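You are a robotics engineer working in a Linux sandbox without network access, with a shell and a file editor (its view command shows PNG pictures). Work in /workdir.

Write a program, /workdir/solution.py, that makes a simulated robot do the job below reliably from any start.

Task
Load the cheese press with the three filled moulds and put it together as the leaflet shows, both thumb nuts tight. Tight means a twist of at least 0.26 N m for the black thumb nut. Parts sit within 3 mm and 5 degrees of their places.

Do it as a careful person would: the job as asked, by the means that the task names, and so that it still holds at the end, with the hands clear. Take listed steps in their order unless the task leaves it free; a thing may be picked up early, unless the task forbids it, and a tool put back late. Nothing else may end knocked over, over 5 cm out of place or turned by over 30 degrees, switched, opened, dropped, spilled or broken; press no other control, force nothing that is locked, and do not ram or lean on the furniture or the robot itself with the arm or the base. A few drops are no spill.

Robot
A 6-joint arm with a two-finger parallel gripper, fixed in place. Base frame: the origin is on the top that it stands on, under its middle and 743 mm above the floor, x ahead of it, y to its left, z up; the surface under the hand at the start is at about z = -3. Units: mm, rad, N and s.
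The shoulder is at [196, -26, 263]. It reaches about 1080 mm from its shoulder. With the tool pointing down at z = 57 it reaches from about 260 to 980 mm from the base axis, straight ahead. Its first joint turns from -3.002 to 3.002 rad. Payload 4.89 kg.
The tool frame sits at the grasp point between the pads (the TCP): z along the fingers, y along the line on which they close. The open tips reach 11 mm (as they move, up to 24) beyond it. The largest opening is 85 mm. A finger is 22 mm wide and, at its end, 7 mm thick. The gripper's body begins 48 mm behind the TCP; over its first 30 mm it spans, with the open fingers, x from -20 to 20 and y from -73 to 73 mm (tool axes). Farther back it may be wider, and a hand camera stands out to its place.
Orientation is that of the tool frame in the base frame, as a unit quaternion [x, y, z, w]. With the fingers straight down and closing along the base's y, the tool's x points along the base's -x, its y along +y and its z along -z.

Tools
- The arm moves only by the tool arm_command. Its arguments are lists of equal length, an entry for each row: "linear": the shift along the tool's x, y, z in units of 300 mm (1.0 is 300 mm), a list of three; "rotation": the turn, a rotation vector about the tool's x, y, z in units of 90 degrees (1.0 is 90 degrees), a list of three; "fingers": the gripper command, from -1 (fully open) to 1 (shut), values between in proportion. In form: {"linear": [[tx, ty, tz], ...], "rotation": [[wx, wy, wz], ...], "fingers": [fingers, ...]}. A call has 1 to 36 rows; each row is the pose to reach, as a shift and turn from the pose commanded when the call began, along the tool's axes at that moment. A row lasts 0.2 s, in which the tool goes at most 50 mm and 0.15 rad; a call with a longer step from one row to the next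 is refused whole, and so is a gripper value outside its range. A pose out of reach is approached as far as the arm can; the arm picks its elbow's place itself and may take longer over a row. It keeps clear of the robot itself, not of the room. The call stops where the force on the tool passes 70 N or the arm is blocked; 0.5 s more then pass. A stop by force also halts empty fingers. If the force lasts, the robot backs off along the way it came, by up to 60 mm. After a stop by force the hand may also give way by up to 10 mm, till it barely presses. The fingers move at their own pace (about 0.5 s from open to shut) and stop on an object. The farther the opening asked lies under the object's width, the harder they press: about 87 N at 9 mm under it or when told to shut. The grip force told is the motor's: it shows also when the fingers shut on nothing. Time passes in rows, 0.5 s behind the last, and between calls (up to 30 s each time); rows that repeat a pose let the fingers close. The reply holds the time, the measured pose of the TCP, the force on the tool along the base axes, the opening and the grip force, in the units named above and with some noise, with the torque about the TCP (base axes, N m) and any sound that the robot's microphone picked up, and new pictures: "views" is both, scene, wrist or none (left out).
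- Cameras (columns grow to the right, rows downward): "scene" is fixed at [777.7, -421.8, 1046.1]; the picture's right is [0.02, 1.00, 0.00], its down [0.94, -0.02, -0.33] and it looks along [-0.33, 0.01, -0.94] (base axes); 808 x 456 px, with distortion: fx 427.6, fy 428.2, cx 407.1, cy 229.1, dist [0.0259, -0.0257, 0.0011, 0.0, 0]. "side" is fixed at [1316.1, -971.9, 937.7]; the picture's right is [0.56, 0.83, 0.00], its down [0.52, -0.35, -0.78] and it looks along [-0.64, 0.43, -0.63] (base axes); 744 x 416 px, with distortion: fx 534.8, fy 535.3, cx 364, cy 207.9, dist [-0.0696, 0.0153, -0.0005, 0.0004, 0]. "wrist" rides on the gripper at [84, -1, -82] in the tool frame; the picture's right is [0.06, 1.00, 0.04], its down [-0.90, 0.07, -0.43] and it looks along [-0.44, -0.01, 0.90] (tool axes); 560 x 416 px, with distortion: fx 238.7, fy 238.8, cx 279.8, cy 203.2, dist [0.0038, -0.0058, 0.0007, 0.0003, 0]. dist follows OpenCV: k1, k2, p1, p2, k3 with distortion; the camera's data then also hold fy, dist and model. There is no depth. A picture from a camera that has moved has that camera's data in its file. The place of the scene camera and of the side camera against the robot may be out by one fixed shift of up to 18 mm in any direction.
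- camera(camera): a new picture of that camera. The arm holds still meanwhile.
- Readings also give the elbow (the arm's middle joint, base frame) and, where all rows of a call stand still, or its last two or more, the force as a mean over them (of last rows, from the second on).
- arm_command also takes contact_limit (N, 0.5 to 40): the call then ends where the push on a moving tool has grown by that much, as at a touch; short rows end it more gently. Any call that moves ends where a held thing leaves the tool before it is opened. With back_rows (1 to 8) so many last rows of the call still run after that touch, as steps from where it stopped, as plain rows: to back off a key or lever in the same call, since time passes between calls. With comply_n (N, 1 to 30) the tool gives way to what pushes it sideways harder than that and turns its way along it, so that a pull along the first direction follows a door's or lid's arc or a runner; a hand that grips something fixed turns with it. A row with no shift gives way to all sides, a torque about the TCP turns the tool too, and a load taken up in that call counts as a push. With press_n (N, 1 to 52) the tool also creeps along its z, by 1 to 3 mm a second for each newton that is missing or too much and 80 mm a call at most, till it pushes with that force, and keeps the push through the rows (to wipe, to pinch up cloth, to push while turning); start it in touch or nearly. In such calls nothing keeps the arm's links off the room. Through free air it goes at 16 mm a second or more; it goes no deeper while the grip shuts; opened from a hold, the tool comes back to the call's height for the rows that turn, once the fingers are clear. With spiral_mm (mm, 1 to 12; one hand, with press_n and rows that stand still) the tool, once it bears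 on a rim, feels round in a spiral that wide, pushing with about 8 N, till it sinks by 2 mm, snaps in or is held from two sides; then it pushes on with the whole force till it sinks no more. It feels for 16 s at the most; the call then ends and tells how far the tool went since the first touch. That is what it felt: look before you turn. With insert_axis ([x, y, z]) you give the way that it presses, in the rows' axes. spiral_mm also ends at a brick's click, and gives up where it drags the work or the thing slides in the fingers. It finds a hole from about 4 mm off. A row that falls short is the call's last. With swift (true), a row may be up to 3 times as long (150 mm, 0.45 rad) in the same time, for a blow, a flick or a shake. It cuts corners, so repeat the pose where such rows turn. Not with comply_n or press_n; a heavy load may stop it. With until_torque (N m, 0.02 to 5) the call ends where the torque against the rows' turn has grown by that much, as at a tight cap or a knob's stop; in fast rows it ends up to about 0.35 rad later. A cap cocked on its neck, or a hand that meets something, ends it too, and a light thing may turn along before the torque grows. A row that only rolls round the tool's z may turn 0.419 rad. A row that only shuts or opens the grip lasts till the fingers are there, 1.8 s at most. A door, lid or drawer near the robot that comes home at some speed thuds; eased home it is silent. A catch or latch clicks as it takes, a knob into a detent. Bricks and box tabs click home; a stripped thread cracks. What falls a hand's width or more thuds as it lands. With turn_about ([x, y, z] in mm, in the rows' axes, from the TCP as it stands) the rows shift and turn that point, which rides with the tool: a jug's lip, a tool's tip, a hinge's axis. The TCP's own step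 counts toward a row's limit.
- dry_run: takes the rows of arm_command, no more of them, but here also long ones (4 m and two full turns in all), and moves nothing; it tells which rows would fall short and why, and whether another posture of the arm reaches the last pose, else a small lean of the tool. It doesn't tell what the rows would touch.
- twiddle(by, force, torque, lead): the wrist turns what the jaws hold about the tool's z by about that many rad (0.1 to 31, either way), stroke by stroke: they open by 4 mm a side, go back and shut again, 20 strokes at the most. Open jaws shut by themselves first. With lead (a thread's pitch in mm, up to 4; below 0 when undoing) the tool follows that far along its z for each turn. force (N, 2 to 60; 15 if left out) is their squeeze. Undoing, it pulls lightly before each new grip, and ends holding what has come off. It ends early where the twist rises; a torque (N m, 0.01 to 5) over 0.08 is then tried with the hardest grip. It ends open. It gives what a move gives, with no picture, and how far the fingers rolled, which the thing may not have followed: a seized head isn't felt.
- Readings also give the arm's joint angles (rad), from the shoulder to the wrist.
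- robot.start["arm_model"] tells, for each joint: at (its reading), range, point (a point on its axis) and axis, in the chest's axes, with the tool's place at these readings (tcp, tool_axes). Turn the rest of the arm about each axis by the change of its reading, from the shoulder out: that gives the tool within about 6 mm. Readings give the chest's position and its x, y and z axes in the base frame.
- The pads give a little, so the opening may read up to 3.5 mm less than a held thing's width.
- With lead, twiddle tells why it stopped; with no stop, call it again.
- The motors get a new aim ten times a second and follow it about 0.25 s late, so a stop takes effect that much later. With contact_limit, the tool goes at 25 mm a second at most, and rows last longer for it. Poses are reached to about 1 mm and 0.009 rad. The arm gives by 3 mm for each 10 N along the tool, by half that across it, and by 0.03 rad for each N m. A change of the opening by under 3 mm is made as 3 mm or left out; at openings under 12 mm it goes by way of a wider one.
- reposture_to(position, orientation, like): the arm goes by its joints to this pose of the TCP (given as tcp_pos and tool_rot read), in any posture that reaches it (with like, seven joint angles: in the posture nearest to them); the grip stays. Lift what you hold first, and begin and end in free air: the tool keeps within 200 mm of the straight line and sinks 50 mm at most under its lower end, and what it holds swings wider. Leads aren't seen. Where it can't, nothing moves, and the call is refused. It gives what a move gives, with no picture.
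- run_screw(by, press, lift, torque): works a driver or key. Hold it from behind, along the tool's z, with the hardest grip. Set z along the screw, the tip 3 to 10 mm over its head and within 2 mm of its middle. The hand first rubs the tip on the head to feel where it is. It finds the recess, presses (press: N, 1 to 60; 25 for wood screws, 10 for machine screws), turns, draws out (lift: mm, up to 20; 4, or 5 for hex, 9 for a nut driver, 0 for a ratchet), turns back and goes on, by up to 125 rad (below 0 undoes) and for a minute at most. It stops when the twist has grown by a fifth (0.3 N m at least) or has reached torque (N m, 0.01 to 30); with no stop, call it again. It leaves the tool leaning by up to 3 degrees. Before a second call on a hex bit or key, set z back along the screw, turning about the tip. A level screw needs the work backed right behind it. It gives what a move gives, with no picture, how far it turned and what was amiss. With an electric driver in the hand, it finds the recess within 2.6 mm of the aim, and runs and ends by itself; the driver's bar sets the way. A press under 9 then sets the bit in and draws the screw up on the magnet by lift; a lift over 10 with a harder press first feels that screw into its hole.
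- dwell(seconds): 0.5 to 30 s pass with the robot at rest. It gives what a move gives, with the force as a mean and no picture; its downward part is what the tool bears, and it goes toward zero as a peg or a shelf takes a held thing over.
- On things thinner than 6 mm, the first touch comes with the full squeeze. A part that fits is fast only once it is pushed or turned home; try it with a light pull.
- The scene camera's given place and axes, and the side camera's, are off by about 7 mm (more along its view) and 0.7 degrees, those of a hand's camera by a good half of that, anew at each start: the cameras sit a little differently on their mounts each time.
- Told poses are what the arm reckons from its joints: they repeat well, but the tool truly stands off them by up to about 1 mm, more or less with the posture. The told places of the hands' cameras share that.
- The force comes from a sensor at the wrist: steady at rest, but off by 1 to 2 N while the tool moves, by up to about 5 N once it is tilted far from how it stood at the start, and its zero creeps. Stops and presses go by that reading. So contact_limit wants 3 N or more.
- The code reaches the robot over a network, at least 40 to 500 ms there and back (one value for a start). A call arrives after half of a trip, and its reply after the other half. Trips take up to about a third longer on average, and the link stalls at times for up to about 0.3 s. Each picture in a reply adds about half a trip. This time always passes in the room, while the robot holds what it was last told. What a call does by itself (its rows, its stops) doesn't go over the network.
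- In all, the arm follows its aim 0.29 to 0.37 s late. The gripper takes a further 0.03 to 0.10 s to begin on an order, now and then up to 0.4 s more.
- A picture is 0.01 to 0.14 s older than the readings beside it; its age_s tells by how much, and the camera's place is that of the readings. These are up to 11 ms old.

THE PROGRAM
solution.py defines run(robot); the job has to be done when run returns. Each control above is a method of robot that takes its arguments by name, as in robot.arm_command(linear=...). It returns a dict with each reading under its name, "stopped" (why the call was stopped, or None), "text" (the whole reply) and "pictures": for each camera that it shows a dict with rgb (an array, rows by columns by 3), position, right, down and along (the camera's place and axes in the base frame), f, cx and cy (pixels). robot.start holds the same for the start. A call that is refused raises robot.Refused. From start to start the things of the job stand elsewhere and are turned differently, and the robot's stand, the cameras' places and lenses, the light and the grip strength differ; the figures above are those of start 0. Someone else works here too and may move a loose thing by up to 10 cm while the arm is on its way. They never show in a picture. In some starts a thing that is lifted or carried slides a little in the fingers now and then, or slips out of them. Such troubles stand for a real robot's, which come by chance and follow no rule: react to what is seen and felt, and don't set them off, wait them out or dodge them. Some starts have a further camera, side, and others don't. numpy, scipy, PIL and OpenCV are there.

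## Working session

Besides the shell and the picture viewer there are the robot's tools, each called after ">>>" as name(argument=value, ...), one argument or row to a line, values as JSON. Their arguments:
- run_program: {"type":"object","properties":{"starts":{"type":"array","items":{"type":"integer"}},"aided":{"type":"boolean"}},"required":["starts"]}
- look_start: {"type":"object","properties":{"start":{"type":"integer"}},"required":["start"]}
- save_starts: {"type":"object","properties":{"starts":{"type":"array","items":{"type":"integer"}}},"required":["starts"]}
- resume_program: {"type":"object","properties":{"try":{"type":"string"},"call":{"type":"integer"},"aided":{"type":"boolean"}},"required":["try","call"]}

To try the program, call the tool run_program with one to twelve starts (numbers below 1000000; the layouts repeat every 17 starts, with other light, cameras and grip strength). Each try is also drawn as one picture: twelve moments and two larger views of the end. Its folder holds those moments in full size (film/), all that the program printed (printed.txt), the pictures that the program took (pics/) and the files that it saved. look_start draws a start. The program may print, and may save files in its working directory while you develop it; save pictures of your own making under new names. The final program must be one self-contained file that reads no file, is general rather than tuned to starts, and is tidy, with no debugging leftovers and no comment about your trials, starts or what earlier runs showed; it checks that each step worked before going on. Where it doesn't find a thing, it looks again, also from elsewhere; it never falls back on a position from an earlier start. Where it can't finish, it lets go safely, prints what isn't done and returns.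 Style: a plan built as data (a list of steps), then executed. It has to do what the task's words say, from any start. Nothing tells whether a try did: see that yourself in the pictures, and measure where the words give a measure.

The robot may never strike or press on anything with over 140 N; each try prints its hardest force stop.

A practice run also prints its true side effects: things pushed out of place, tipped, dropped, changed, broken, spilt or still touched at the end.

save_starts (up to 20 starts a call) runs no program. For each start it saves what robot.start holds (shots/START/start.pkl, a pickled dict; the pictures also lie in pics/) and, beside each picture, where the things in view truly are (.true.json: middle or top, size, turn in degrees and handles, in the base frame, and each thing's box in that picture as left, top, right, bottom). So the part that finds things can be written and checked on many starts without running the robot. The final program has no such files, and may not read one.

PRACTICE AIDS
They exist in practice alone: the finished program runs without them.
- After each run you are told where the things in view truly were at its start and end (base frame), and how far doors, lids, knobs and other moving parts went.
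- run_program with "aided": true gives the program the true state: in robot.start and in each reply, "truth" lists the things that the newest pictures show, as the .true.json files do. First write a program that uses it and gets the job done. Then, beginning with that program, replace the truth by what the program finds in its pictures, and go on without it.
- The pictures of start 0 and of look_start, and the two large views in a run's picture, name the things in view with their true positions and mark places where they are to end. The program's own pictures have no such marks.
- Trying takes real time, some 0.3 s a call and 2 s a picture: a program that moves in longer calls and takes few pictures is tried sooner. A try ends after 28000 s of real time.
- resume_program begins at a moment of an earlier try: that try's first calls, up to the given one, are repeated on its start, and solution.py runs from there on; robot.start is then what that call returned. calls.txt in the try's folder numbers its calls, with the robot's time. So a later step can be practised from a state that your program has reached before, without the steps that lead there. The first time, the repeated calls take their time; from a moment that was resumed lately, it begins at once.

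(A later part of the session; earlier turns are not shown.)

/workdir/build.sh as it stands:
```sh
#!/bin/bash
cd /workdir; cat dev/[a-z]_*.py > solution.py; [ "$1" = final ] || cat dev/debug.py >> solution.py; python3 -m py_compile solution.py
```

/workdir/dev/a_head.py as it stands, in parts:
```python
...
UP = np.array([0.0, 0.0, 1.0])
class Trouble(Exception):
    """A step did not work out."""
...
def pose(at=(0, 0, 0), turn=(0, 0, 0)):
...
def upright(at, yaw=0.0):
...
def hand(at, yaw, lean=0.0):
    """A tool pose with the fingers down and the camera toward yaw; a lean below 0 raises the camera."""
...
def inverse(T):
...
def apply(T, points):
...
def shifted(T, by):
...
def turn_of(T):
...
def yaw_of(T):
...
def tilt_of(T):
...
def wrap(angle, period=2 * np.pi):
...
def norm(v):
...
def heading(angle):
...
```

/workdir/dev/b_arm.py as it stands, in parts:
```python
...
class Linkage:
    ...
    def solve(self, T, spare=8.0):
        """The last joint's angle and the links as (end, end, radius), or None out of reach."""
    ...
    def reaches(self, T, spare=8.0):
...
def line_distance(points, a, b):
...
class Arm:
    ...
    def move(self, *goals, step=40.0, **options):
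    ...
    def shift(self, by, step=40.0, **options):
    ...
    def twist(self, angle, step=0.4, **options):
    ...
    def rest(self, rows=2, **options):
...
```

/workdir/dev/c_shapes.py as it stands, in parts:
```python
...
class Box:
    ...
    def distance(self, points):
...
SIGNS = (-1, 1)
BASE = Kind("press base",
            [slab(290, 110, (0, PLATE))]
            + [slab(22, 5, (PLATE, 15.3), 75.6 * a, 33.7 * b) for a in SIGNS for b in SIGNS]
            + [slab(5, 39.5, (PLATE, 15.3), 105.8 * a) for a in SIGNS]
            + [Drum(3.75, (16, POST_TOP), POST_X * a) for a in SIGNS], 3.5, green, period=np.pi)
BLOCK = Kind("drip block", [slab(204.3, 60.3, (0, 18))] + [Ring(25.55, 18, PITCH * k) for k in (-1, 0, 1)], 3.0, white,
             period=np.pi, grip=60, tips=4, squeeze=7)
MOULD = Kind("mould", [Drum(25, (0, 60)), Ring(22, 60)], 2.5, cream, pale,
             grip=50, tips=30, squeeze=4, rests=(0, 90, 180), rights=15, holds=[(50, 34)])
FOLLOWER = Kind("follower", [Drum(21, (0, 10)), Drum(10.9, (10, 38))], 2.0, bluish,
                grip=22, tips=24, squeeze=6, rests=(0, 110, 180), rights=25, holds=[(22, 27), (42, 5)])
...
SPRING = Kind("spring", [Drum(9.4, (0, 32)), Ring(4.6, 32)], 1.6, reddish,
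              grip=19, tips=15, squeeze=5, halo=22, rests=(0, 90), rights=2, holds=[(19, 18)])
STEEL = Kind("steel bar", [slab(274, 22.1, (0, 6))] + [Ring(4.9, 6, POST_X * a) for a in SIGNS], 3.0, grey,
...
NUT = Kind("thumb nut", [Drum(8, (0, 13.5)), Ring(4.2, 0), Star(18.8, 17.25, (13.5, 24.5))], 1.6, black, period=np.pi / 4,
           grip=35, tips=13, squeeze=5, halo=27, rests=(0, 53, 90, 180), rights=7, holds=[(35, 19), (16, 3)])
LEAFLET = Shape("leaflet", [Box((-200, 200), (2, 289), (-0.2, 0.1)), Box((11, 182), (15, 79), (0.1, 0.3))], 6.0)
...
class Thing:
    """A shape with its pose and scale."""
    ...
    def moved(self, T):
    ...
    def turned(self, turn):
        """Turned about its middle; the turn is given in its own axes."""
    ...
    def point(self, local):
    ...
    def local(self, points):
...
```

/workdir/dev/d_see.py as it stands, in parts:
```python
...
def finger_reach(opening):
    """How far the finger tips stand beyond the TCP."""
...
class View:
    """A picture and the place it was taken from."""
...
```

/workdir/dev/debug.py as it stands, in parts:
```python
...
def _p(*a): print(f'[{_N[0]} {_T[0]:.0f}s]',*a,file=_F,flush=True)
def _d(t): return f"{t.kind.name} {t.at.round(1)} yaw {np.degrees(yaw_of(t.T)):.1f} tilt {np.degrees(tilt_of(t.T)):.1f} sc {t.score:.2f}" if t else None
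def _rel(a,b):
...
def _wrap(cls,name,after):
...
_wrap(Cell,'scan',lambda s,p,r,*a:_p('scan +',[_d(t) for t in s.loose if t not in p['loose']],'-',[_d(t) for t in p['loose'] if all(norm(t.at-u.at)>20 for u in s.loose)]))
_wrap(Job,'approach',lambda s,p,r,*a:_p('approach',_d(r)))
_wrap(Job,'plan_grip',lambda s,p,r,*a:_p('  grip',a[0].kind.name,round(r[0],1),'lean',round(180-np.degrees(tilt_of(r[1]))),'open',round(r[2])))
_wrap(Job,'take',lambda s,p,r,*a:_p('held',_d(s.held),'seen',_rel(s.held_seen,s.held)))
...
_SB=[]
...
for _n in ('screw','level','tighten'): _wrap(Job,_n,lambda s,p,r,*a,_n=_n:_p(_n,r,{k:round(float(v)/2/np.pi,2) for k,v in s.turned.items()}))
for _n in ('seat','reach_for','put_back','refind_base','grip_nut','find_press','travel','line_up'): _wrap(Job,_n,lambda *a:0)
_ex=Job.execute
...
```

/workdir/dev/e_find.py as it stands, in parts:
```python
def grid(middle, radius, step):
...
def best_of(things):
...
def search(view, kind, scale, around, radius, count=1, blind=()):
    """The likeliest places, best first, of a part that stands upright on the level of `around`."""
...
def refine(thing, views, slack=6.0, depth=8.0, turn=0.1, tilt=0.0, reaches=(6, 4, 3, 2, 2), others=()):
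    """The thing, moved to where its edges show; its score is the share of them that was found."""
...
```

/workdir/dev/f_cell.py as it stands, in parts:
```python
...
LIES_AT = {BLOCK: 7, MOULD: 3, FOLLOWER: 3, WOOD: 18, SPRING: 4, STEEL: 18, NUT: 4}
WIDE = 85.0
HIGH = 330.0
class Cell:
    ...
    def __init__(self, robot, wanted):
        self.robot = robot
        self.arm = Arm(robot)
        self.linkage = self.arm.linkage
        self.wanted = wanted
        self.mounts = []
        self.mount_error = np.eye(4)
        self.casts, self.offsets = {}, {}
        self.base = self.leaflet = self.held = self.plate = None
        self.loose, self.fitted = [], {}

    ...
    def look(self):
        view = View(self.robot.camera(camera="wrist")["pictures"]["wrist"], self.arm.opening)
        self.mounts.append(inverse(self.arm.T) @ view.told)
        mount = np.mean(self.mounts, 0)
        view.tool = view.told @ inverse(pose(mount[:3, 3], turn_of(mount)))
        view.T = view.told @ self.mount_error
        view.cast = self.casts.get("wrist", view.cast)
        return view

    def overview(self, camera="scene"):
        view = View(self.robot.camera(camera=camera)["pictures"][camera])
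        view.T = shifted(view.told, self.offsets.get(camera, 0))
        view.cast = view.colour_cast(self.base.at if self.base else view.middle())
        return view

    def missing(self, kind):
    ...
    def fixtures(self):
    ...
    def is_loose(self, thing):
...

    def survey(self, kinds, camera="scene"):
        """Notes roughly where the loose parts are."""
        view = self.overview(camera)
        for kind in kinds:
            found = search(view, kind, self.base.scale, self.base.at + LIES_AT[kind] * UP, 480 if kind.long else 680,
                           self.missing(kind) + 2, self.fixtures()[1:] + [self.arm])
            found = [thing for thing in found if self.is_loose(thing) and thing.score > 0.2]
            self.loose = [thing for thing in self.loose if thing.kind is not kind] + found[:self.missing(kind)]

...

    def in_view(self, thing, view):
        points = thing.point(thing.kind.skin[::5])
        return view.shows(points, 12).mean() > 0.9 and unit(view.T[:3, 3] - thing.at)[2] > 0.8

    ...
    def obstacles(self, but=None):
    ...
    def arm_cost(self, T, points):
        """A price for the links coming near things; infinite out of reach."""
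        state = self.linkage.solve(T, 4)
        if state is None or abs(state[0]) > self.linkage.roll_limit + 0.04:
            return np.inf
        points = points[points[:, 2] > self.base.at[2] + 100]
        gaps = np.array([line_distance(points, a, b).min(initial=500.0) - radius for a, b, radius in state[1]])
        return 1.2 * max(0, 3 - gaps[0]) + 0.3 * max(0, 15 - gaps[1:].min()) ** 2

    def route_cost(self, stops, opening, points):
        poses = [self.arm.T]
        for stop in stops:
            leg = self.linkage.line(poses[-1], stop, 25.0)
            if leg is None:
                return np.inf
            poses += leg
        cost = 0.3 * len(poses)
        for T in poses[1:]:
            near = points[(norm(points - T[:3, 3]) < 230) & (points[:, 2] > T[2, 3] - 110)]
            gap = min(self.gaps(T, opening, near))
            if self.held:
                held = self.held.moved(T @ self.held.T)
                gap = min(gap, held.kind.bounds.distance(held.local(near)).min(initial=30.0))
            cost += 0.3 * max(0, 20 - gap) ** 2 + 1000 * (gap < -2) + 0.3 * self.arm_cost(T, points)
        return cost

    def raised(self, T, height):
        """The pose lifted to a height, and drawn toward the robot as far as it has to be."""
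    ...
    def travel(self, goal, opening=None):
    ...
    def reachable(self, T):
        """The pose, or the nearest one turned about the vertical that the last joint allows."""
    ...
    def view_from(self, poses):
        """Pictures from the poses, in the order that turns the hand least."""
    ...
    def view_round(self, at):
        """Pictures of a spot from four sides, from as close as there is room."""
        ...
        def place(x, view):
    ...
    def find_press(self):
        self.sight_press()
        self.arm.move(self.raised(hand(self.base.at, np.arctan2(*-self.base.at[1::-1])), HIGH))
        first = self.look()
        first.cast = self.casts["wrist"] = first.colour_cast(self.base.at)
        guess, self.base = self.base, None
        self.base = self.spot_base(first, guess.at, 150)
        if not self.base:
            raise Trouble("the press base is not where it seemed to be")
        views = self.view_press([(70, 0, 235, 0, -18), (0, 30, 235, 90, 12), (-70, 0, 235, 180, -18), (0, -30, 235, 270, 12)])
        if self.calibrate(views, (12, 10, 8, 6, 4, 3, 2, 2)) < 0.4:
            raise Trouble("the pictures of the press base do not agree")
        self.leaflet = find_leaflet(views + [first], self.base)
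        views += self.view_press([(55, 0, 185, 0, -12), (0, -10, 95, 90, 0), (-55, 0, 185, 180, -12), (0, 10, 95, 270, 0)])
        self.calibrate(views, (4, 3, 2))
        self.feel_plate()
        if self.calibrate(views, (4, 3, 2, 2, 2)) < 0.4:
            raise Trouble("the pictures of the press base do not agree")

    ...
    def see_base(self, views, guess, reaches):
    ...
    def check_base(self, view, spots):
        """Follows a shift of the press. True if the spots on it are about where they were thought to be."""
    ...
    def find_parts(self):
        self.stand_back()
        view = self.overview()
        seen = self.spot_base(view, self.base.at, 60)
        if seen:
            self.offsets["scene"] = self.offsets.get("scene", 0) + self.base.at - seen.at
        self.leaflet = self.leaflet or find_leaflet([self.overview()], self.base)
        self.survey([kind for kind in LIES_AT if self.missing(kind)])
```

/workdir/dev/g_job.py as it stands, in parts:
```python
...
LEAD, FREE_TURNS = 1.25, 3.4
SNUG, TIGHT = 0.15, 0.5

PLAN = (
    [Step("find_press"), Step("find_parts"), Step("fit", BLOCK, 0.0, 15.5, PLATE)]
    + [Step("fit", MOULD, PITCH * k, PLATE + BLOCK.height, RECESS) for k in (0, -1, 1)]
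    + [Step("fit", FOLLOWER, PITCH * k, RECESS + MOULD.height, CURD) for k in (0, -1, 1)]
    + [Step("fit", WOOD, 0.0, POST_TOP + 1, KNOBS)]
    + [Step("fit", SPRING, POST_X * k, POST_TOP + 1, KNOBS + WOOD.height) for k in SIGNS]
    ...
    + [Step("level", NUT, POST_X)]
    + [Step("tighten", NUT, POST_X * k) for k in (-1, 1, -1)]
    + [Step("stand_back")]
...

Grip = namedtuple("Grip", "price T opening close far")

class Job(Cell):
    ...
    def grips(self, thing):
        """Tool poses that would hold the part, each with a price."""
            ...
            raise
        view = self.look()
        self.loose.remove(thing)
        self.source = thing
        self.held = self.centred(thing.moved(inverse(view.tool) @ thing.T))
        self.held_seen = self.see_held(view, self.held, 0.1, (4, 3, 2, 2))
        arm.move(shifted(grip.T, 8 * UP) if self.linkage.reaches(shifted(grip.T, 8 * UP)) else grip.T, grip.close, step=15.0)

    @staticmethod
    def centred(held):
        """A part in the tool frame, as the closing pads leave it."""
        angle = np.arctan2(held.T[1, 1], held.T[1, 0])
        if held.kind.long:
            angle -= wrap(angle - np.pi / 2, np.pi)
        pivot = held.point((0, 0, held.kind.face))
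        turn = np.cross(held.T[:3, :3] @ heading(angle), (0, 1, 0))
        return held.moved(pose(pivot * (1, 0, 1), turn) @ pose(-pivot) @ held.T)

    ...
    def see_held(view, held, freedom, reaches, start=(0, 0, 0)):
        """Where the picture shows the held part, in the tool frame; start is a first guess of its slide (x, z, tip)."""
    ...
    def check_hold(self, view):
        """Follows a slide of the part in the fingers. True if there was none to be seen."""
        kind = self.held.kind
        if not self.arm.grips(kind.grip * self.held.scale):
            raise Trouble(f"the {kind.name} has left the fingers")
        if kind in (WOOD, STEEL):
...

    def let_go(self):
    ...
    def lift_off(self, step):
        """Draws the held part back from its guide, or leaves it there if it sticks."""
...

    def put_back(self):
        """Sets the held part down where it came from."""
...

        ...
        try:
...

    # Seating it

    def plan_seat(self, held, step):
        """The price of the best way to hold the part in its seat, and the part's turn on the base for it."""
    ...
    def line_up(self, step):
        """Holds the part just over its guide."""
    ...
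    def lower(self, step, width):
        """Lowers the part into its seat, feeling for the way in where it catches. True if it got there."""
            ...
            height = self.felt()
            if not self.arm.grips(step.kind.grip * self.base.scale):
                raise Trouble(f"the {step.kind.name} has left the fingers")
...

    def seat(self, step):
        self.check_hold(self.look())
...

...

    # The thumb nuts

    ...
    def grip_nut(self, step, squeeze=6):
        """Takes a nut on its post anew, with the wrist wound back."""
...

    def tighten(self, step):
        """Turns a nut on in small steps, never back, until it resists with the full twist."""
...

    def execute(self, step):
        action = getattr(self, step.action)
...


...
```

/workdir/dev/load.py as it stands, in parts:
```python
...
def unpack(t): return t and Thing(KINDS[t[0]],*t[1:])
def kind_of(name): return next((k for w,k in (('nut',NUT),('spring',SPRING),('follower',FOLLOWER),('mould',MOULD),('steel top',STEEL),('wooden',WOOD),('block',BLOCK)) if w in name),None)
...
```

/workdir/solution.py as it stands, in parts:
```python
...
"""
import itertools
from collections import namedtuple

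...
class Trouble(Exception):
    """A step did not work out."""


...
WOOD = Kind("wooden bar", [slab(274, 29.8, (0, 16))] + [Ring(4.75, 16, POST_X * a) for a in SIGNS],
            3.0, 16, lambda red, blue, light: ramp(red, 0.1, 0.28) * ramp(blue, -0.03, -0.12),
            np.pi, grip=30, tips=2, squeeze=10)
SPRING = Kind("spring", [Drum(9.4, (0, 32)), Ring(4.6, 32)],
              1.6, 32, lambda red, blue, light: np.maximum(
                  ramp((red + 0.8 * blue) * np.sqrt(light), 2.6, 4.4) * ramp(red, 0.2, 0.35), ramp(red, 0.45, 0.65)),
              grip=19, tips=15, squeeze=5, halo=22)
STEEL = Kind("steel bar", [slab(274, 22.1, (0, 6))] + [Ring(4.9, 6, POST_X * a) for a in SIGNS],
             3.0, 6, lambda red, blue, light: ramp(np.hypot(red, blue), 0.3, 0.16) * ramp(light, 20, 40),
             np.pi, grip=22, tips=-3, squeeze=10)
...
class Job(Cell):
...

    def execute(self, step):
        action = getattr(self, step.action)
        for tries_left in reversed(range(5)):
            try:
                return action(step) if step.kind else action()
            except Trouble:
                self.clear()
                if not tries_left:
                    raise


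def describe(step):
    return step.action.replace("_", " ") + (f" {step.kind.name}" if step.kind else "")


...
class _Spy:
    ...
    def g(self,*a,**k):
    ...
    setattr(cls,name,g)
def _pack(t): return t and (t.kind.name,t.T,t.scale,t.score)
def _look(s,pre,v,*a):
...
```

```bash
cd /workdir && cp -r dev tmp/dev_before_recovery && python3 - <<'E'
import re
def sub(path, old, new):
    s=open(path).read(); assert s.count(old)==1,(path,old[:60],s.count(old)); open(path,'w').write(s.replace(old,new))
def between(path, a, b, new):
    s=open(path).read(); i=s.index(a); j=s.index(b,i); open(path,'w').write(s[:i]+new+s[j:])
F='dev/f_cell.py'; G='dev/g_job.py'
sub('dev/c_shapes.py','rests=(0, 90), rights=2,','rests=(0, 90), rights=10,')
sub('dev/c_shapes.py','rights=7,','rights=10,')
sub(F,'self.base = self.leaflet = self.held = self.plate = None\n','self.base = self.leaflet = self.held = self.plate = self.stray = None\n')
between(F,'    def survey(','    def in_view(','''    def is_odd(self, thing):
        """Whether a part lies otherwise than upright on the table, the tray or the board."""
        return tilt_of(thing.T) > 0.07 or abs(thing.at[2] - self.base.at[2] - LIES_AT[thing.kind]) > 10

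    def all_of(self, kind):
        return [thing for thing in self.loose if thing.kind is kind]

    def renew(self, kind, things):
        self.loose = [thing for thing in self.loose if thing.kind is not kind] + things[:self.missing(kind)]

    def survey(self):
        """Notes roughly where the loose parts are."""
        view = self.overview()
        for kind, level in LIES_AT.items():
            found = search(view, kind, self.base.scale, self.base.at + level * UP, 480 if kind.long else 680,
                           self.missing(kind) + 2, self.fixtures()[1:] + [self.arm])
            self.renew(kind, [thing for thing in found if self.is_loose(thing) and thing.score > 0.2])

    def scan(self, view, around, radius):
        """Brings the upright parts around a point up to date from a picture of the hand's camera."""
        odd = [thing for thing in self.loose if self.is_odd(thing)]
        for kind, level in LIES_AT.items():
            old = self.all_of(kind)
            if len(old) >= self.missing(kind) and all(norm(thing.at - around) > radius + 130 for thing in old):
                continue
            middle = np.r_[around[:2], self.base.at[2] + level]
            found = []
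            for guess in search(view, kind, self.base.scale, middle, radius, self.missing(kind) + 1, self.fixtures()[1:] + odd):
                if guess.score > 0.35:
                    thing = refine(guess, [view], depth=4, tilt=0.02 * kind.long, reaches=(4, 3, 2, 2))
                    thing.score = np.sqrt(thing.score * guess.score)
                    if thing.score > 0.52 and self.is_loose(thing):
                        found.append(thing)
            found.sort(key=lambda thing: -thing.score)
            unseen = [thing for thing in old
                      if thing not in odd and all(norm(thing.at - new.at) > 25 for new in found)
                      and (norm(thing.at - middle) > radius - 20 or not self.in_view(thing, view))]
            self.renew(kind, [thing for thing in old if thing in odd] + found + unseen)

''')
sub(F,'''    # Room
''','''    def inspect(self, guess):
        """Measures a part that may lie in any way, from all sides. None if it is not there."""
        views = self.view_round(guess.middle + 60 * guess.kind.long * UP)
        if len(views) < 2:
            return None
        others = [thing for thing in self.fixtures() + self.loose if thing is not guess]
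        thing = (measure_long if guess.kind.long else measure_round)(guess, views, others)
        return thing if thing.score > (0.66 if guess.kind is MOULD else 0.45 if guess.kind.long else 0.36) else None

    def suspects(self, kind, spot, turn):
        """What looks like a part of the kind, seen from over a spot."""
        yaw = np.arctan2(*(self.linkage.origin - spot)[1::-1]) + turn
        stand = self.reachable(self.raised(hand(spot * (1, 1, 0) + 50 * heading(yaw), yaw), HIGH))
        blind = self.fixtures()[1:] + self.loose
        found = []
        for view in self.view_from([stand]):
            for level in (4, 30, 75, 120):
                around, radius = (spot, 240) if level < 50 else (self.base.at, 150)
                around = np.r_[around[:2], self.base.at[2] + level]
                if norm((around - spot)[:2]) < 300:
                    found += (search if kind.long else search_fallen)(view, kind, self.base.scale, around, radius, 3, blind)
        return found

    def hunt(self, kind):
        """Looks all over the table for a part that may lie in any way, beginning where it was lost."""
        start, self.stray = self.base.at if self.stray is None else self.stray, None
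        spots = [spot for spot in grid(self.base.at, 600, 300).reshape(-1, 3)
                 if norm(spot - self.base.at) < 700 and 350 < norm((spot - self.linkage.origin)[:2]) < 1150]
        stands = [(start, 1.5), (start, -1.5)] + [(spot, 0) for spot in sorted(spots, key=lambda spot: norm(spot - start))]
        guesses, ruled_out = [], []

        def is_new(thing):
            return self.is_loose(thing) and all(norm(thing.middle - other.middle) > 18 for other in self.all_of(kind))

        for stand in stands:
            guesses += self.suspects(kind, *stand)
            least, tries = (0.15, 6) if stand is stands[-1] else (0.33, 2)
            for _ in range(tries):
                guess = best_of(guess for guess in guesses if guess.score > least and is_new(guess)
                                and all(norm(guess.middle - spot) > 25 for spot in ruled_out))
                if guess:
                    ruled_out.append(guess.middle)
                    thing = self.inspect(guess)
                    if thing and is_new(thing):
                        self.renew(kind, [thing] + self.all_of(kind))
                        return

    # Room
''')
between(F,'        points = points[points[:, 2] > self.base.at[2] + 100]','    def route_cost','''        lowest = min(min(a[2], b[2]) - radius for a, b, radius in state[1][2:])
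        points = points[points[:, 2] > min(lowest - 15, self.base.at[2] + 100)]
        gaps = [line_distance(points, a, b).min(initial=500.0) - radius for a, b, radius in state[1]]
        return 1.2 * max(0, 3 - gaps[0]) + 0.3 * max(0, 15 - min(*gaps[1:], lowest - self.base.at[2] - 20)) ** 2

''')
sub(F,'self.survey([kind for kind in LIES_AT if self.missing(kind)])','self.survey()')
sub(F,'''    def overview(self, camera="scene"):
        view = View(self.robot.camera(camera=camera)["pictures"][camera])
        view.T = shifted(view.told, self.offsets.get(camera, 0))''','''    def overview(self):
        view = View(self.robot.camera(camera="scene")["pictures"]["scene"])
        view.T = shifted(view.told, self.scene_error)''')
sub(F,'self.casts, self.offsets = {}, {}','self.scene_error, self.cast = np.zeros(3), np.zeros(2)')
sub(F,'view.cast = self.casts.get("wrist", view.cast)','view.cast = self.cast')
sub(F,'first.cast = self.casts["wrist"] =','first.cast = self.cast =')
sub(F,'self.offsets["scene"] = self.offsets.get("scene", 0) + self.base.at - seen.at','self.scene_error += self.base.at - seen.at')

sub(G,'SNUG, TIGHT = 0.15, 0.5','SNUG, TIGHT = 0.15, 0.55\nLEANS = (-62, 35)')
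between(G,'Grip = namedtuple','    @staticmethod\n    def centred','''# depth: how far the finger tips go down beside the part; slack: by how much they may fall short of that.
Hold = namedtuple("Hold", "price T width depth slack")
Grip = namedtuple("Grip", Hold._fields + ("opening", "close", "far"))


def has_fallen(thing):
    return not thing.kind.long and tilt_of(thing.T) > np.radians(15)


def lowest(thing):
    return thing.point(thing.kind.skin)[:, 2].min()


def righting(held):
    """The price of standing a held part up, and the lean of the hand for it."""
    x, y, z = held.T[:3, 2]
    if abs(y) > 0.7:
        return 70, 0.0
    exact = -np.degrees(np.arctan2(x, -z))
    leans = np.append(np.arange(*LEANS), np.clip(exact, *LEANS))
    left = np.abs(wrap(leans - exact, 360))
    prices = (np.where(left > held.kind.rights, 30 + 1.5 * left, 1.2 * left)
              + 0.03 * np.maximum(-42 - leans, 0) ** 2 + 0.03 * np.maximum(leans - 18, 0) ** 2)
    return prices.min(), np.radians(leans[prices.argmin()])


class Job(Cell):
    """The actions of the plan."""

    def __init__(self, robot):
        super().__init__(robot, [step.kind for step in PLAN if step.action == "fit"])
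        self.held_seen = self.source = self.grip = None
        self.free_spots, self.misses = [], []
        self.turned = {}

    # Taking a part

    def holds_from_above(self, thing):
        kind, scale = thing.kind, thing.scale
        if kind.long:
            yaws, slides = (0, np.pi), np.arange(-40, 41, 10)
        else:
            yaws, slides = np.radians(np.arange(0, 360, 15)), (0,)
        tips = max(kind.tips * scale, 1 if thing.at[2] - self.base.at[2] < 15 * scale else -3)
        pad = 14.0 if kind is MOULD else 8.0
        depth = kind.height * scale - tips
        for lean, yaw, slide in itertools.product(range(0, -51, -5), yaws, slides):
            slant = np.radians(lean)
            height = tips + pad * np.cos(slant) + 11 * abs(np.sin(slant)) * (kind.long or kind is NUT)
            T = (thing.T @ hand(slide * heading(yaw) + height * UP, yaw, slant)
                 @ pose((0, 0, pad - finger_reach(kind.grip * scale))))
            price = (8 - lean if lean else 0) + 0.3 * abs(slide + 20 * (kind is BLOCK))
            yield Hold(price, T, kind.grip * scale, depth, 0.4 * depth - 0.6 * min(tips, 0))

    @staticmethod
    def holds_when_fallen(thing):
        """Across the part's axis, leaning so that it can be stood up; or by its ends, to lay it elsewhere."""
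        kind, scale, axis, floor = thing.kind, thing.scale, thing.T[:3, 2], lowest(thing)
        skin = thing.point(kind.skin)
        for yaw in np.arctan2(axis[1], axis[0]) + np.radians(np.arange(0, 360, 15)):
            along = abs(heading(yaw + np.pi / 2) @ axis)
            ways = (itertools.product(kind.holds, range(LEANS[1], LEANS[0], -5)) if along < 0.1 else
                    itertools.product([(kind.height, kind.height / 2)], (0, -15, -30)) if along > 0.98 else ())
            for (width, height), lean in ways:
                width, spot, slant = width * scale, thing.point(height * UP), np.radians(lean)
                room = (spot[2] - floor - 1 - 11 * abs(np.sin(slant))) / np.cos(slant)
                for pad in {min(room, 8.0), min(room, 3.5)} if room > -2.5 else ():
                    T = hand(spot, yaw, slant) @ pose((0, 0, pad - finger_reach(width)))
                    depth = pad + ((spot - skin) @ T[:3, 2]).max()
                    price = 15 - 1.5 * pad + 0.1 * abs(lean) + righting(thing.moved(inverse(T) @ thing.T))[0]
                    yield Hold(price, T, width, depth, 0.55 * depth if along > 0.5 else max(pad - 1, 2.5))

    def plan_grip(self, thing, step):
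        """The best hold, with the opening to come with and two poses to look from on the way."""
        points = self.obstacles(but=thing)
        near = points[norm(points - thing.at) < 260]
        skin, fallen = thing.point(thing.kind.skin), has_fallen(thing)
        misses = [T[:3, 1] for T in self.misses if norm(T[:3, 3] - thing.middle) < 55]
        best = None
        for hold in (self.holds_when_fallen if fallen else self.holds_from_above)(thing):
            T, limit = hold.T, best.price if best else np.inf
            price = hold.price + 45 * sum((T[:3, 1] @ line) ** 2 for line in misses)
            if price >= limit or not self.linkage.reaches(T, 12):
                continue
            close = T @ pose((0, 0, -65))
            far = close if fallen else self.raised(T @ pose((0 if thing.kind.long else -50, 0, -150)), 0)
            if not (self.linkage.reaches(close) and self.linkage.reaches(far, 5)):
                continue
            price += abs(self.linkage.solve(T)[0] - self.arm.roll) + max(self.arm_cost(U, points) for U in (T, close, far))
            if thing.kind is BLOCK and price < limit:
                price += self.plan_seat(thing.moved(inverse(T) @ thing.T), step)[0]
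            if fallen:
                wider = skin[np.abs((skin - T[:3, 3]) @ T[:3, 1]) > hold.width / 2 + 3]
                price += 8 * max(0, 2 - self.gaps(T, hold.width + 6, wider)[0]) ** 2
            for spare, extra in ((18, 0), (12, 3), (7, 10)):
                opening = min(hold.width + spare, WIDE)
                extra += 2 * spare * bool(misses)
                if price + extra < limit:
                    fingers, body = np.min([self.gaps(U, opening, near) for U in (T, T @ pose((0, 0, -25)), close)], 0)
                    total = price + extra + 2 * max(0, 5 - fingers) ** 2 + 0.5 * max(0, 12 - body) ** 2
                    if total < limit:
                        limit, best = total, Grip(total, *hold[1:], opening, close, far)
        if not best:
            raise Trouble(f"the {thing.kind.name} is out of reach")
        return best

    def shows_well(self, thing, view):
        """How well the picture agrees with the part being where it is thought to be."""
        others = [other for other in self.loose + self.fixtures() if norm(other.at - thing.at) > 12 or other.kind is not thing.kind]
        return refine(thing, [view], 0.2, 0.2, 0.002, reaches=(3, 2), others=others).score

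    def close_in(self, guess, step):
        """Comes close over an upright part and measures it from two places. None if it is not there."""
        kind = guess.kind
        self.travel(self.plan_grip(guess, step).far, WIDE)
        far = self.look()
        self.scan(far, guess.at, 170)
        thing = min(self.all_of(kind), key=lambda thing: norm(thing.at - guess.at), default=None)
        if not thing or norm(thing.at - guess.at) > 40:
            return None
        self.travel(self.plan_grip(thing, step).close)
        close = self.look()
        others = [other for other in self.loose + self.fixtures() if other is not thing]
        exact = refine(thing, [far, close], tilt=0.05 if kind.long else 0, reaches=(8, 6, 4, 3, 2, 2), others=others)
        if self.is_odd(exact) or self.shows_well(exact, close) < 0.42:
            exact = self.inspect(thing)
        self.loose.remove(thing)
        return exact

    def approach(self, step):
        """Finds and measures the part of the step's kind that is best taken next; one on the press comes first."""
        kind = step.kind
        for _ in range(5):
            if self.stray is not None or not self.all_of(kind):
                self.hunt(kind)
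            if not self.all_of(kind):
                break
            guess = min(self.all_of(kind), key=lambda thing: (BASE.bounds.distance(self.base.local(thing.middle)) > 0,
                                                              self.plan_grip(thing, step).price))
            if self.is_odd(guess):
                thing = self.inspect(guess)
                self.loose.remove(guess)
            else:
                thing = self.close_in(guess, step)
            if thing:
                if tilt_of(thing.T) < (0.025 if kind.long else 0.06):
                    top = kind.face * thing.scale * UP
                    thing = thing.moved(upright(apply(thing.T, top) - top, yaw_of(thing.T)))
                self.loose.append(thing)
                return thing
            if len(self.all_of(kind)) < self.missing(kind):
                self.stray = guess.at
        raise Trouble(f"no {kind.name} was found")

    def reach_for(self, thing, grip):
        """Brings the open fingers down around the part."""
        arm, kind = self.arm, thing.kind
        if norm(turn_of(inverse(arm.T) @ grip.close)) > 0.1 or norm((arm.T - grip.close)[:3, 3]) > 25:
            self.travel(grip.close)
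        arm.move(grip.T @ pose((0, 0, -grip.depth - 16)), step=12.0, opening=grip.opening)
        if self.shows_well(thing, self.look()) < 0.25:
            raise Trouble(f"the {kind.name} has moved")
        if not arm.move(grip.T, step=3.0, contact_limit=6):
            if (inverse(arm.T) @ grip.T)[2, 3] > grip.slack:
                self.misses.append(grip.T)
                raise Trouble(f"the fingers met something beside the {kind.name}")
            arm.shift(-(finger_reach(grip.width) - finger_reach(arm.opening) + 0.3) * arm.T[:3, 2])
        if self.shows_well(thing, self.look()) < 0.2:
            raise Trouble(f"the {kind.name} has moved")

    def take(self, thing, step):
        kind, arm = thing.kind, self.arm
        grip = self.plan_grip(thing, step)
        try:
            self.reach_for(thing, grip)
            arm.rest(opening=grip.width - kind.squeeze)
            if not arm.grips(grip.width):
                self.misses.append(grip.T)
                raise Trouble(f"the fingers did not close on the {kind.name}")
        except Trouble:
            arm.rest(opening=grip.opening)
            arm.move(grip.close, step=15.0)
            raise
        view = self.look()
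        if kind in (BLOCK, MOULD, FOLLOWER) and not self.is_odd(thing):
            self.free_spots.append(thing.at)
        self.loose.remove(thing)
        self.source, self.grip, self.misses = thing, grip, []
        self.held = self.centred(thing.moved(inverse(view.tool) @ thing.T))
        self.held_seen = self.see_held(view, self.held, 0.1, (4, 3, 2, 2))
        arm.move(self.raised(grip.T, grip.T[2, 3] + 8), self.raised(grip.close, grip.T[2, 3] + 50), step=15.0)
        self.check_hold(self.look())

''')
sub(G,'''        angle = np.arctan2(held.T[1, 1], held.T[1, 0])
''','''        if abs(held.T[1, 2]) > 0.7:
            return held
        angle = np.arctan2(held.T[1, 1], held.T[1, 0])
''')
sub(G,'if not self.arm.grips(kind.grip * self.held.scale):','if not self.arm.grips(self.grip.width):')
sub(G,'if not self.arm.grips(step.kind.grip * self.base.scale):','if not self.arm.grips(self.grip.width):')
between(G,'    def put_back(','    # Seating it','''    def plan_rest(self):
        """The tool pose that stands the held part, as upright as may be, on a spot that was cleared before."""
        if self.held.kind.long:
            return self.source.T @ inverse(self.held.T)
        points, lean = self.obstacles(), righting(self.held)[1]
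        options = []
        for (number, spot), yaw in itertools.product(enumerate(self.free_spots), np.radians(np.arange(0, 360, 15))):
            part = self.held.moved(hand((0, 0, 0), yaw, lean) @ self.held.T)
            T = hand(spot - np.r_[part.middle[:2], lowest(part)], yaw, lean)
            poses = T, shifted(T, 35 * UP), T @ pose((0, 0, -45))
            if all(self.linkage.reaches(U) for U in poses):
                near = points[norm(points - spot) < 280]
                room = norm((near - spot)[:, :2]).min(initial=100.0) - part.kind.width / 2
                fingers, body = np.min([self.gaps(U, self.grip.width + 10, near) for U in poses], 0)
                price = 0.1 * max(0, 30 - room) ** 2 + 2 * max(0, 8 - fingers) ** 2 + 0.5 * max(0, 15 - body) ** 2
                price += max(self.arm_cost(U, points) for U in poses) + abs(self.linkage.solve(T)[0] - self.arm.roll)
                options.append((price + 0.02 * norm(spot - self.source.at) + number, number, T))
        if not options:
            raise Trouble(f"there is no place to stand the {self.held.kind.name}")
        _, number, T = min(options, key=lambda option: option[0])
        self.free_spots.append(self.free_spots.pop(number))
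        return T

    def set_down(self):
        """Stands the held part on the table, to be taken anew."""
        for _ in range(3):
            T = self.plan_rest()
            self.travel(self.raised(T, T[2, 3] + 35))
            if self.check_hold(self.look()):
                break
        if self.arm.move(shifted(T, 9 * UP), step=3.0, contact_limit=6):
            self.arm.move(shifted(T, -8 * UP), step=1.0, contact_limit=4)
        thing = self.held.moved(self.arm.T @ self.held.T)
        if tilt_of(thing.T) < np.radians(thing.kind.rights + 1):
            thing = thing.moved(upright(np.r_[thing.at[:2], lowest(thing)], yaw_of(thing.T)))
        self.loose.append(thing)
        self.let_go()

    def clear(self):
        """Ends whatever went wrong with the hand open and lifted."""
        if self.held and self.arm.grips(self.grip.width):
            try:
                return self.set_down()
            except Trouble:
                pass
        if self.held:
            self.stray = apply(self.arm.T, self.held.middle)
        self.let_go()

''')
between(G,'    def seat(self, step):','    # The thumb nuts','''    def in_place(self, step):
        return Thing(step.kind, self.base.T @ pose(np.array([step.x, 0, step.seat]) * self.base.scale), self.base.scale)

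    def sits(self, thing, step):
        """Whether a part, as it was seen, is in the step's place."""
        off = thing.middle - self.in_place(step).middle
        askew = thing.kind.long and abs(wrap(yaw_of(thing.T) - yaw_of(self.base.T), np.pi)) > 0.03
        return norm(off[:2]) < 3.5 and abs(off[2] - 1) < 4 and tilt_of(thing.T) < 0.09 and not askew

    def seat(self, step):
        for width in (2.5, 4, 6):
            self.line_up(step)
            if self.lower(step, width):
                return
            self.lift_off(step)
        raise Trouble(f"the {step.kind.name} does not go into its place")

    def check_seat(self, step):
        """Looks at the part that was let go, and from all sides if there is a doubt."""
        view = self.look()
        self.check_base(view, np.array([[step.x, 0, 0]]))
        seen = refine(self.in_place(step), [view], 1, 2, 0.01, reaches=(4, 3, 2), others=self.fixtures())
        if seen.score > 0.4 and self.sits(seen, step):
            return
        thing = self.inspect(seen)
        if thing and not self.sits(thing, step):
            self.loose.append(thing)
            raise Trouble(f"the {step.kind.name} does not sit in its place")
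        if not thing and seen.score < 0.15:
            self.stray = seen.at
            raise Trouble(f"the {step.kind.name} is not in its place")

    def fit(self, step):
        """Brings a part to its place. One that has fallen over is stood up first."""
        for _ in range(6):
            thing = self.approach(step)
            if self.sits(thing, step) and step.kind is not NUT:
                break
            self.take(thing, step)
            if has_fallen(thing):
                self.set_down()
                continue
            self.seat(step)
            self.held = None
            if step.kind is not NUT:
                self.let_go()
                self.check_seat(step)
            break
        else:
            raise Trouble(f"the {step.kind.name} does not stay upright")
        self.fitted[step.kind, step.x] = self.in_place(step)

''')
between(G,'    def tighten(','    def execute(','''    def press_yaw(self):
        """How the press is turned, as seen from where the hand is."""
        seen = self.see_base([self.look()], self.base, (5, 4, 3, 2, 2))
        return wrap(yaw_of(seen.T) - yaw_of(self.base.T)) if seen.score > 0.3 else np.nan

    def tighten(self, step):
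        """Turns a nut on in small steps, until it resists with the full twist or takes the press along."""
        arm = self.arm
        twists, first = [0.0], np.nan
        for count in range(130):
            angle = 0.02 if max(twists[-3:]) > 1.3 * SNUG or count < 3 else 0.06 if max(twists[-2:]) > 0.08 else 0.15
            if not count or arm.roll + angle > self.linkage.roll_limit:
                self.grip_nut(step, 10)
                arm.shift(-3 * UP)
            arm.twist(angle, 0.1)
            self.turned[step.x] += angle
            twists.append(arm.moment[2])
            if not arm.grips(NUT.grip * self.base.scale):
                raise Trouble("the fingers came off a thumb nut")
            if np.mean(twists[-3:]) > TIGHT or twists[-1] > 1.35 * TIGHT:
                break
            if count % 4 == 0 and max(twists[-4:]) > 2.2 * SNUG:
                yaw = self.press_yaw()
                first = yaw if np.isnan(first) else first
                if first - yaw > 0.015:
                    break
        else:
            raise Trouble("a thumb nut does not get tight")
        self.let_go()

''')
sub(G,'for k in (-1, 1, -1)]','for k in 2 * SIGNS]')

D='dev/debug.py'
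sub(D,"_wrap(Job,'approach'","_wrap(Cell,'inspect',lambda s,p,r,*a:_p('inspect',_sys._getframe(2).f_code.co_name,_d(a[0]),'->',_d(r)))\n_wrap(Cell,'suspects',lambda s,p,r,*a:_p('suspects',a[1],[(t.middle.round().tolist(),round(float(t.score),2)) for t in sorted(r,key=lambda t:-t.score)[:5]]))\n_wrap(Job,'sits',lambda s,p,r,*a:_p('  sits',r,_rel(a[0],s.in_place(a[1]))) if norm(a[0].at-s.in_place(a[1]).at)<30 else 0)\n_wrap(Job,'set_down',lambda s,p,r,*a:_p('set_down',_d(s.loose[-1])))\n_wrap(Job,'plan_rest',lambda s,p,r,*a:_p('  rest',r[:3,3],'lean',round(np.degrees(-np.arcsin(r[2,0])))))\n_wrap(Job,'press_yaw',lambda s,p,r,*a:_p('  press yaw',np.degrees(r).round(2),round(_SB[-1],2)))\n_wrap(Job,'approach'")
sub(D,"'lean',round(180-np.degrees(tilt_of(r[1]))),'open',round(r[2])))","'lean',round(np.degrees(-np.arcsin(r.T[2,0]))),'w',round(r.width),'open',round(r.opening),'depth',round(r.depth),'slack',round(r.slack,1)))")
sub(D,"('seat','reach_for','put_back',","('fit','seat','reach_for',")
E
./build.sh && echo ok
```

```text
ok
```

```bash
cd /workdir && cat > tmp/ed.py <<'E'
def sub(path, old, new):
    s=open(path).read(); assert s.count(old)==1,(path,old[:60],s.count(old)); open(path,'w').write(s.replace(old,new))
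def between(path, a, b, new):
    s=open(path).read(); i=s.index(a); j=s.index(b,i); open(path,'w').write(s[:i]+new+s[j:])
A,B,C,S,E,F,G,D=['dev/'+n+'.py' for n in ('a_head','b_arm','c_shapes','d_see','e_find','f_cell','g_job','debug')]
E
python3 - <<'X'
exec(open('tmp/ed.py').read())
sub(A,'''    """A step did not work out."""
''','''    """A step did not work out. The weight is the share of the step's tries that this uses up."""

    def __init__(self, message, weight=0.125):
        super().__init__(message)
        self.weight = weight
''')
sub(A,'import itertools\n','import contextlib\nimport itertools\n')
sub(G,'raise Trouble(f"no {kind.name} was found")','raise Trouble(f"the {kind.name} is not where it seemed to be", 0.25)')
sub(G,'''            if not self.all_of(kind):
                break
''','''            if not self.all_of(kind):
                raise Trouble(f"no {kind.name} was found", 0.5)
''')
between(G,'    def execute(','def describe','''    def execute(self, step):
        action, used = getattr(self, step.action), 0.0
        while True:
            try:
                return action(step) if step.kind else action()
            except Trouble as trouble:
                self.clear()
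                used += trouble.weight
                if used >= 1:
                    raise


''')
between(G,'    def clear(','    # Seating it','''    def holds_part(self):
        return self.held and self.arm.grips(self.grip.width)

    def leave(self):
        """Opens the hand, and notes where to look for the part that was in it."""
        if self.held:
            self.stray = apply(self.arm.T, self.held.middle)
        self.let_go()

    def clear(self):
        """Ends whatever went wrong with the hand open and lifted."""
        for _ in range(2):
            if self.holds_part():
                with contextlib.suppress(Trouble):
                    return self.set_down()
        if self.holds_part():
            self.arm.shift(-HIGH * UP, step=3.0, contact_limit=5)
        self.leave()

''')
sub(G,'''            self.let_go()
            raise Trouble(f"the {step.kind.name} sticks''','''            self.leave()
            raise Trouble(f"the {step.kind.name} sticks''')
s=open(G).read().replace('if not self.arm.grips(self.grip.width):','if not self.holds_part():'); open(G,'w').write(s)
sub(G,'''and step.kind is not NUT:
                break''','''and step.kind is not NUT:
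                self.loose.remove(thing)
                break''')
sub(D,"'->',_d(r)))","'->',_d(r),_tr(s,r or a[0])))")
sub(D,"def _pack(t)","""_WORD={NUT:'nut',SPRING:'spring',FOLLOWER:'follower',MOULD:'mould',STEEL:'steel top',WOOD:'wooden',BLOCK:'block'}
def _tr(s,th):
    t=min((t for t in s.robot.last.get('truth') or [] if _WORD[th.kind] in t['name']),key=lambda t:norm(th.middle-t['centre']),default=None)
    return f"TRUE off {(th.middle-t['centre']).round(1)} {[(k,v) for k,v in t.items() if 'tilt' in k]}" if t else ''
def _pack(t)""")
X
cat > dev/exp3.py <<'E'

_lu=Job.line_up; _done=set(); _rng=[]
def _line_up(s,step):
    if not _rng: _rng.append(np.random.default_rng(int(abs(s.robot.start['pictures']['scene']['position'][0])*10)))
    if step not in _done and _rng[0].random()<_CHANCE[step.kind]: s.robot.drop=_rng[0].uniform(15,170)
    _done.add(step)
    try: return _lu(s,step)
    finally: s.robot.drop=None
Job.line_up=_line_up
_CHANCE={BLOCK:.3,MOULD:.5,FOLLOWER:.4,WOOD:.5,STEEL:.5,SPRING:.8,NUT:.8}
E
./build.sh && cat dev/exp3.py >> solution.py && cat > tmp/plantest.py <<'E'
exec(open('dev/load.py').read())
np.set_printoptions(suppress=True,precision=1)
fits=pickle.load(open('tmp/o.png.pkl','rb'))
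try: fits={**pickle.load(open('tmp/a.png.pkl','rb')),**fits}
except: pass
class R: pass
for f,T in sorted(fits.items(),key=lambda x:x[0].split('_')[2:]):
    if f.endswith('_0.pkl'): continue
    d=pickle.load(open(f,'rb')); kind=kind_of(d['truth']['name']); r=d['ring'][0]
    rb=R(); rb.start=pickle.load(open(f"shots/{f.split('/')[-1].split('_')[0]}/start.pkl",'rb')); j=Job(rb)
    j.base=unpack(r['base']); j.leaflet=unpack(r['leaflet']); th=Thing(kind,T,j.base.scale)
    L=[t for t in map(unpack,r['loose']) if norm(t.middle-th.middle)>25]
    j.free_spots=[t.at for t in L if t.kind in (MOULD,BLOCK)][:2] or [th.at]; j.loose=[t for t in L if not any(t.at is s for s in j.free_spots)]+[th]
    t0=time.time(); g=j.plan_grip(th,next(s for s in PLAN if s.kind is kind))
    j.grip=g; j.source=th; j.held=j.centred(th.moved(inverse(g.T)@th.T)); U=j.plan_rest()
    print(f[10:-4].ljust(20),'price',round(g.price),'lean',round(np.degrees(-np.arcsin(g.T[2,0]))),'w',round(g.width),'open',round(g.opening),'depth',round(g.depth),round(g.slack,1),'rest lean',round(np.degrees(-np.arcsin(U[2,0]))),'tilt',round(np.degrees(tilt_of(U@j.held.T))),np.array(j.gaps(U,g.width+10,j.obstacles(th))),round(time.time()-t0,1))
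E
python3 tmp/ringfall.py tmp/a.png follower_1 spring_9 spring_8 wooden_3 wooden_1 steel_1 block_1 ; python3 tmp/plantest.py
```

```text
   guess 0.86 [ 0. -4.  7.] 10_21_block_11       tilt 11 d [-0.2 -0.2  0.6] 0.88 4.3
12_125_spring_90     tilt 92 d [0.3 0.  0.5] 0.61 1.9
   guess 0.42 [ 2.  2. -7.] 12_160_wooden_36     tilt 38 d [ 0.5 -0.3  1.2] 0.65 5.9
13_73_spring_90      tilt 90 d [-0.5  0.2  1.2] 0.57 2.1
2_112_follower_110   tilt 110 d [-0.4  0.8  0.8] 0.63 2.8
2_142_follower_109   tilt 108 d [0.7 0.9 1. ] 0.45 2.7
2_73_spring_90       tilt 91 d [0.2 0.9 1.3] 0.63 2.1
   guess 0.71 [ 2.  4. -6.] 5_175_steel_180      tilt 1 d [0.1 0.2 1.7] 0.83 2.9
6_71_spring_90       tilt 87 d [ 0.1 -0.  -0.1] 0.52 2.0
7_121_spring_90      tilt 89 d [ 0.1 -0.3 -0.3] 0.68 2.1
9_125_spring_90      tilt 91 d [1.5 0.2 1. ] 0.62 1.9
   guess 0.63 [ 0.  0. -6.] 9_164_wooden_180     tilt 2 d [ 0.5 -0.   0.3] 0.7 5.4
9_60_follower_110    tilt 108 d [-0.  0.  1.] 0.66 3.1
10_21_block_11       price 23 lean 0 w 56 open 63 depth 13 5.2 rest lean 0 tilt 11 [ 2.  21.1] 0.3
2_142_follower_109   price 76 lean 35 w 42 open 60 depth 30 7.0 rest lean -62 tilt 11 [30.  15.1] 0.1
2_112_follower_110   price 116 lean 25 w 42 open 60 depth 25 2.5 rest lean -62 tilt 23 [30.  -8.4] 0.1
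9_60_follower_110    price 145 lean -5 w 42 open 60 depth 30 7.0 rest lean 35 tilt 68 [30. 20.] 0.5
6_36_mould_10        price 0 lean 7 w 47 open 65 depth 28 11.3 rest lean 0 tilt 0 [15.4 30. ] 0.1
9_34_mould_180       price 173 lean 35 w 50 open 68 depth 50 7.0 rest lean -62 tilt 83 [30.   7.3] 0.2
2_34_mould_76        price 37 lean 30 w 51 open 69 depth 44 7.0 rest lean -45 tilt 0 [30. 30.] 0.1
10_128_mould_90      price 26 lean 20 w 47 open 65 depth 38 7.0 rest lean -62 tilt 7 [30.  14.4] 0.0
10_34_mould_90       price 27 lean 20 w 47 open 65 depth 38 7.0 rest lean -62 tilt 7 [30.  15.7] 0.1
13_138_mould_90      price 76 lean -30 w 64 open 82 depth 36 19.6 rest lean 0 tilt 89 [30.  15.8] 0.3
2_129_mould_90       price 122 lean -15 w 61 open 73 depth 34 18.7 rest lean 0 tilt 88 [20.7 30. ] 0.1Traceback (most recent call last):
  File "/workdir/tmp/plantest.py", line 15, in <module>
    j.grip=g; j.source=th; j.held=j.centred(th.moved(inverse(g.T)@th.T)); U=j.plan_rest()
                                                                            ~~~~~~~~~~~^^
  File "/workdir/dev/g_job.py", line 290, in plan_rest
    raise Trouble(f"there is no place to stand the {self.held.kind.name}")
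Trouble: there is no place to stand the mould
```

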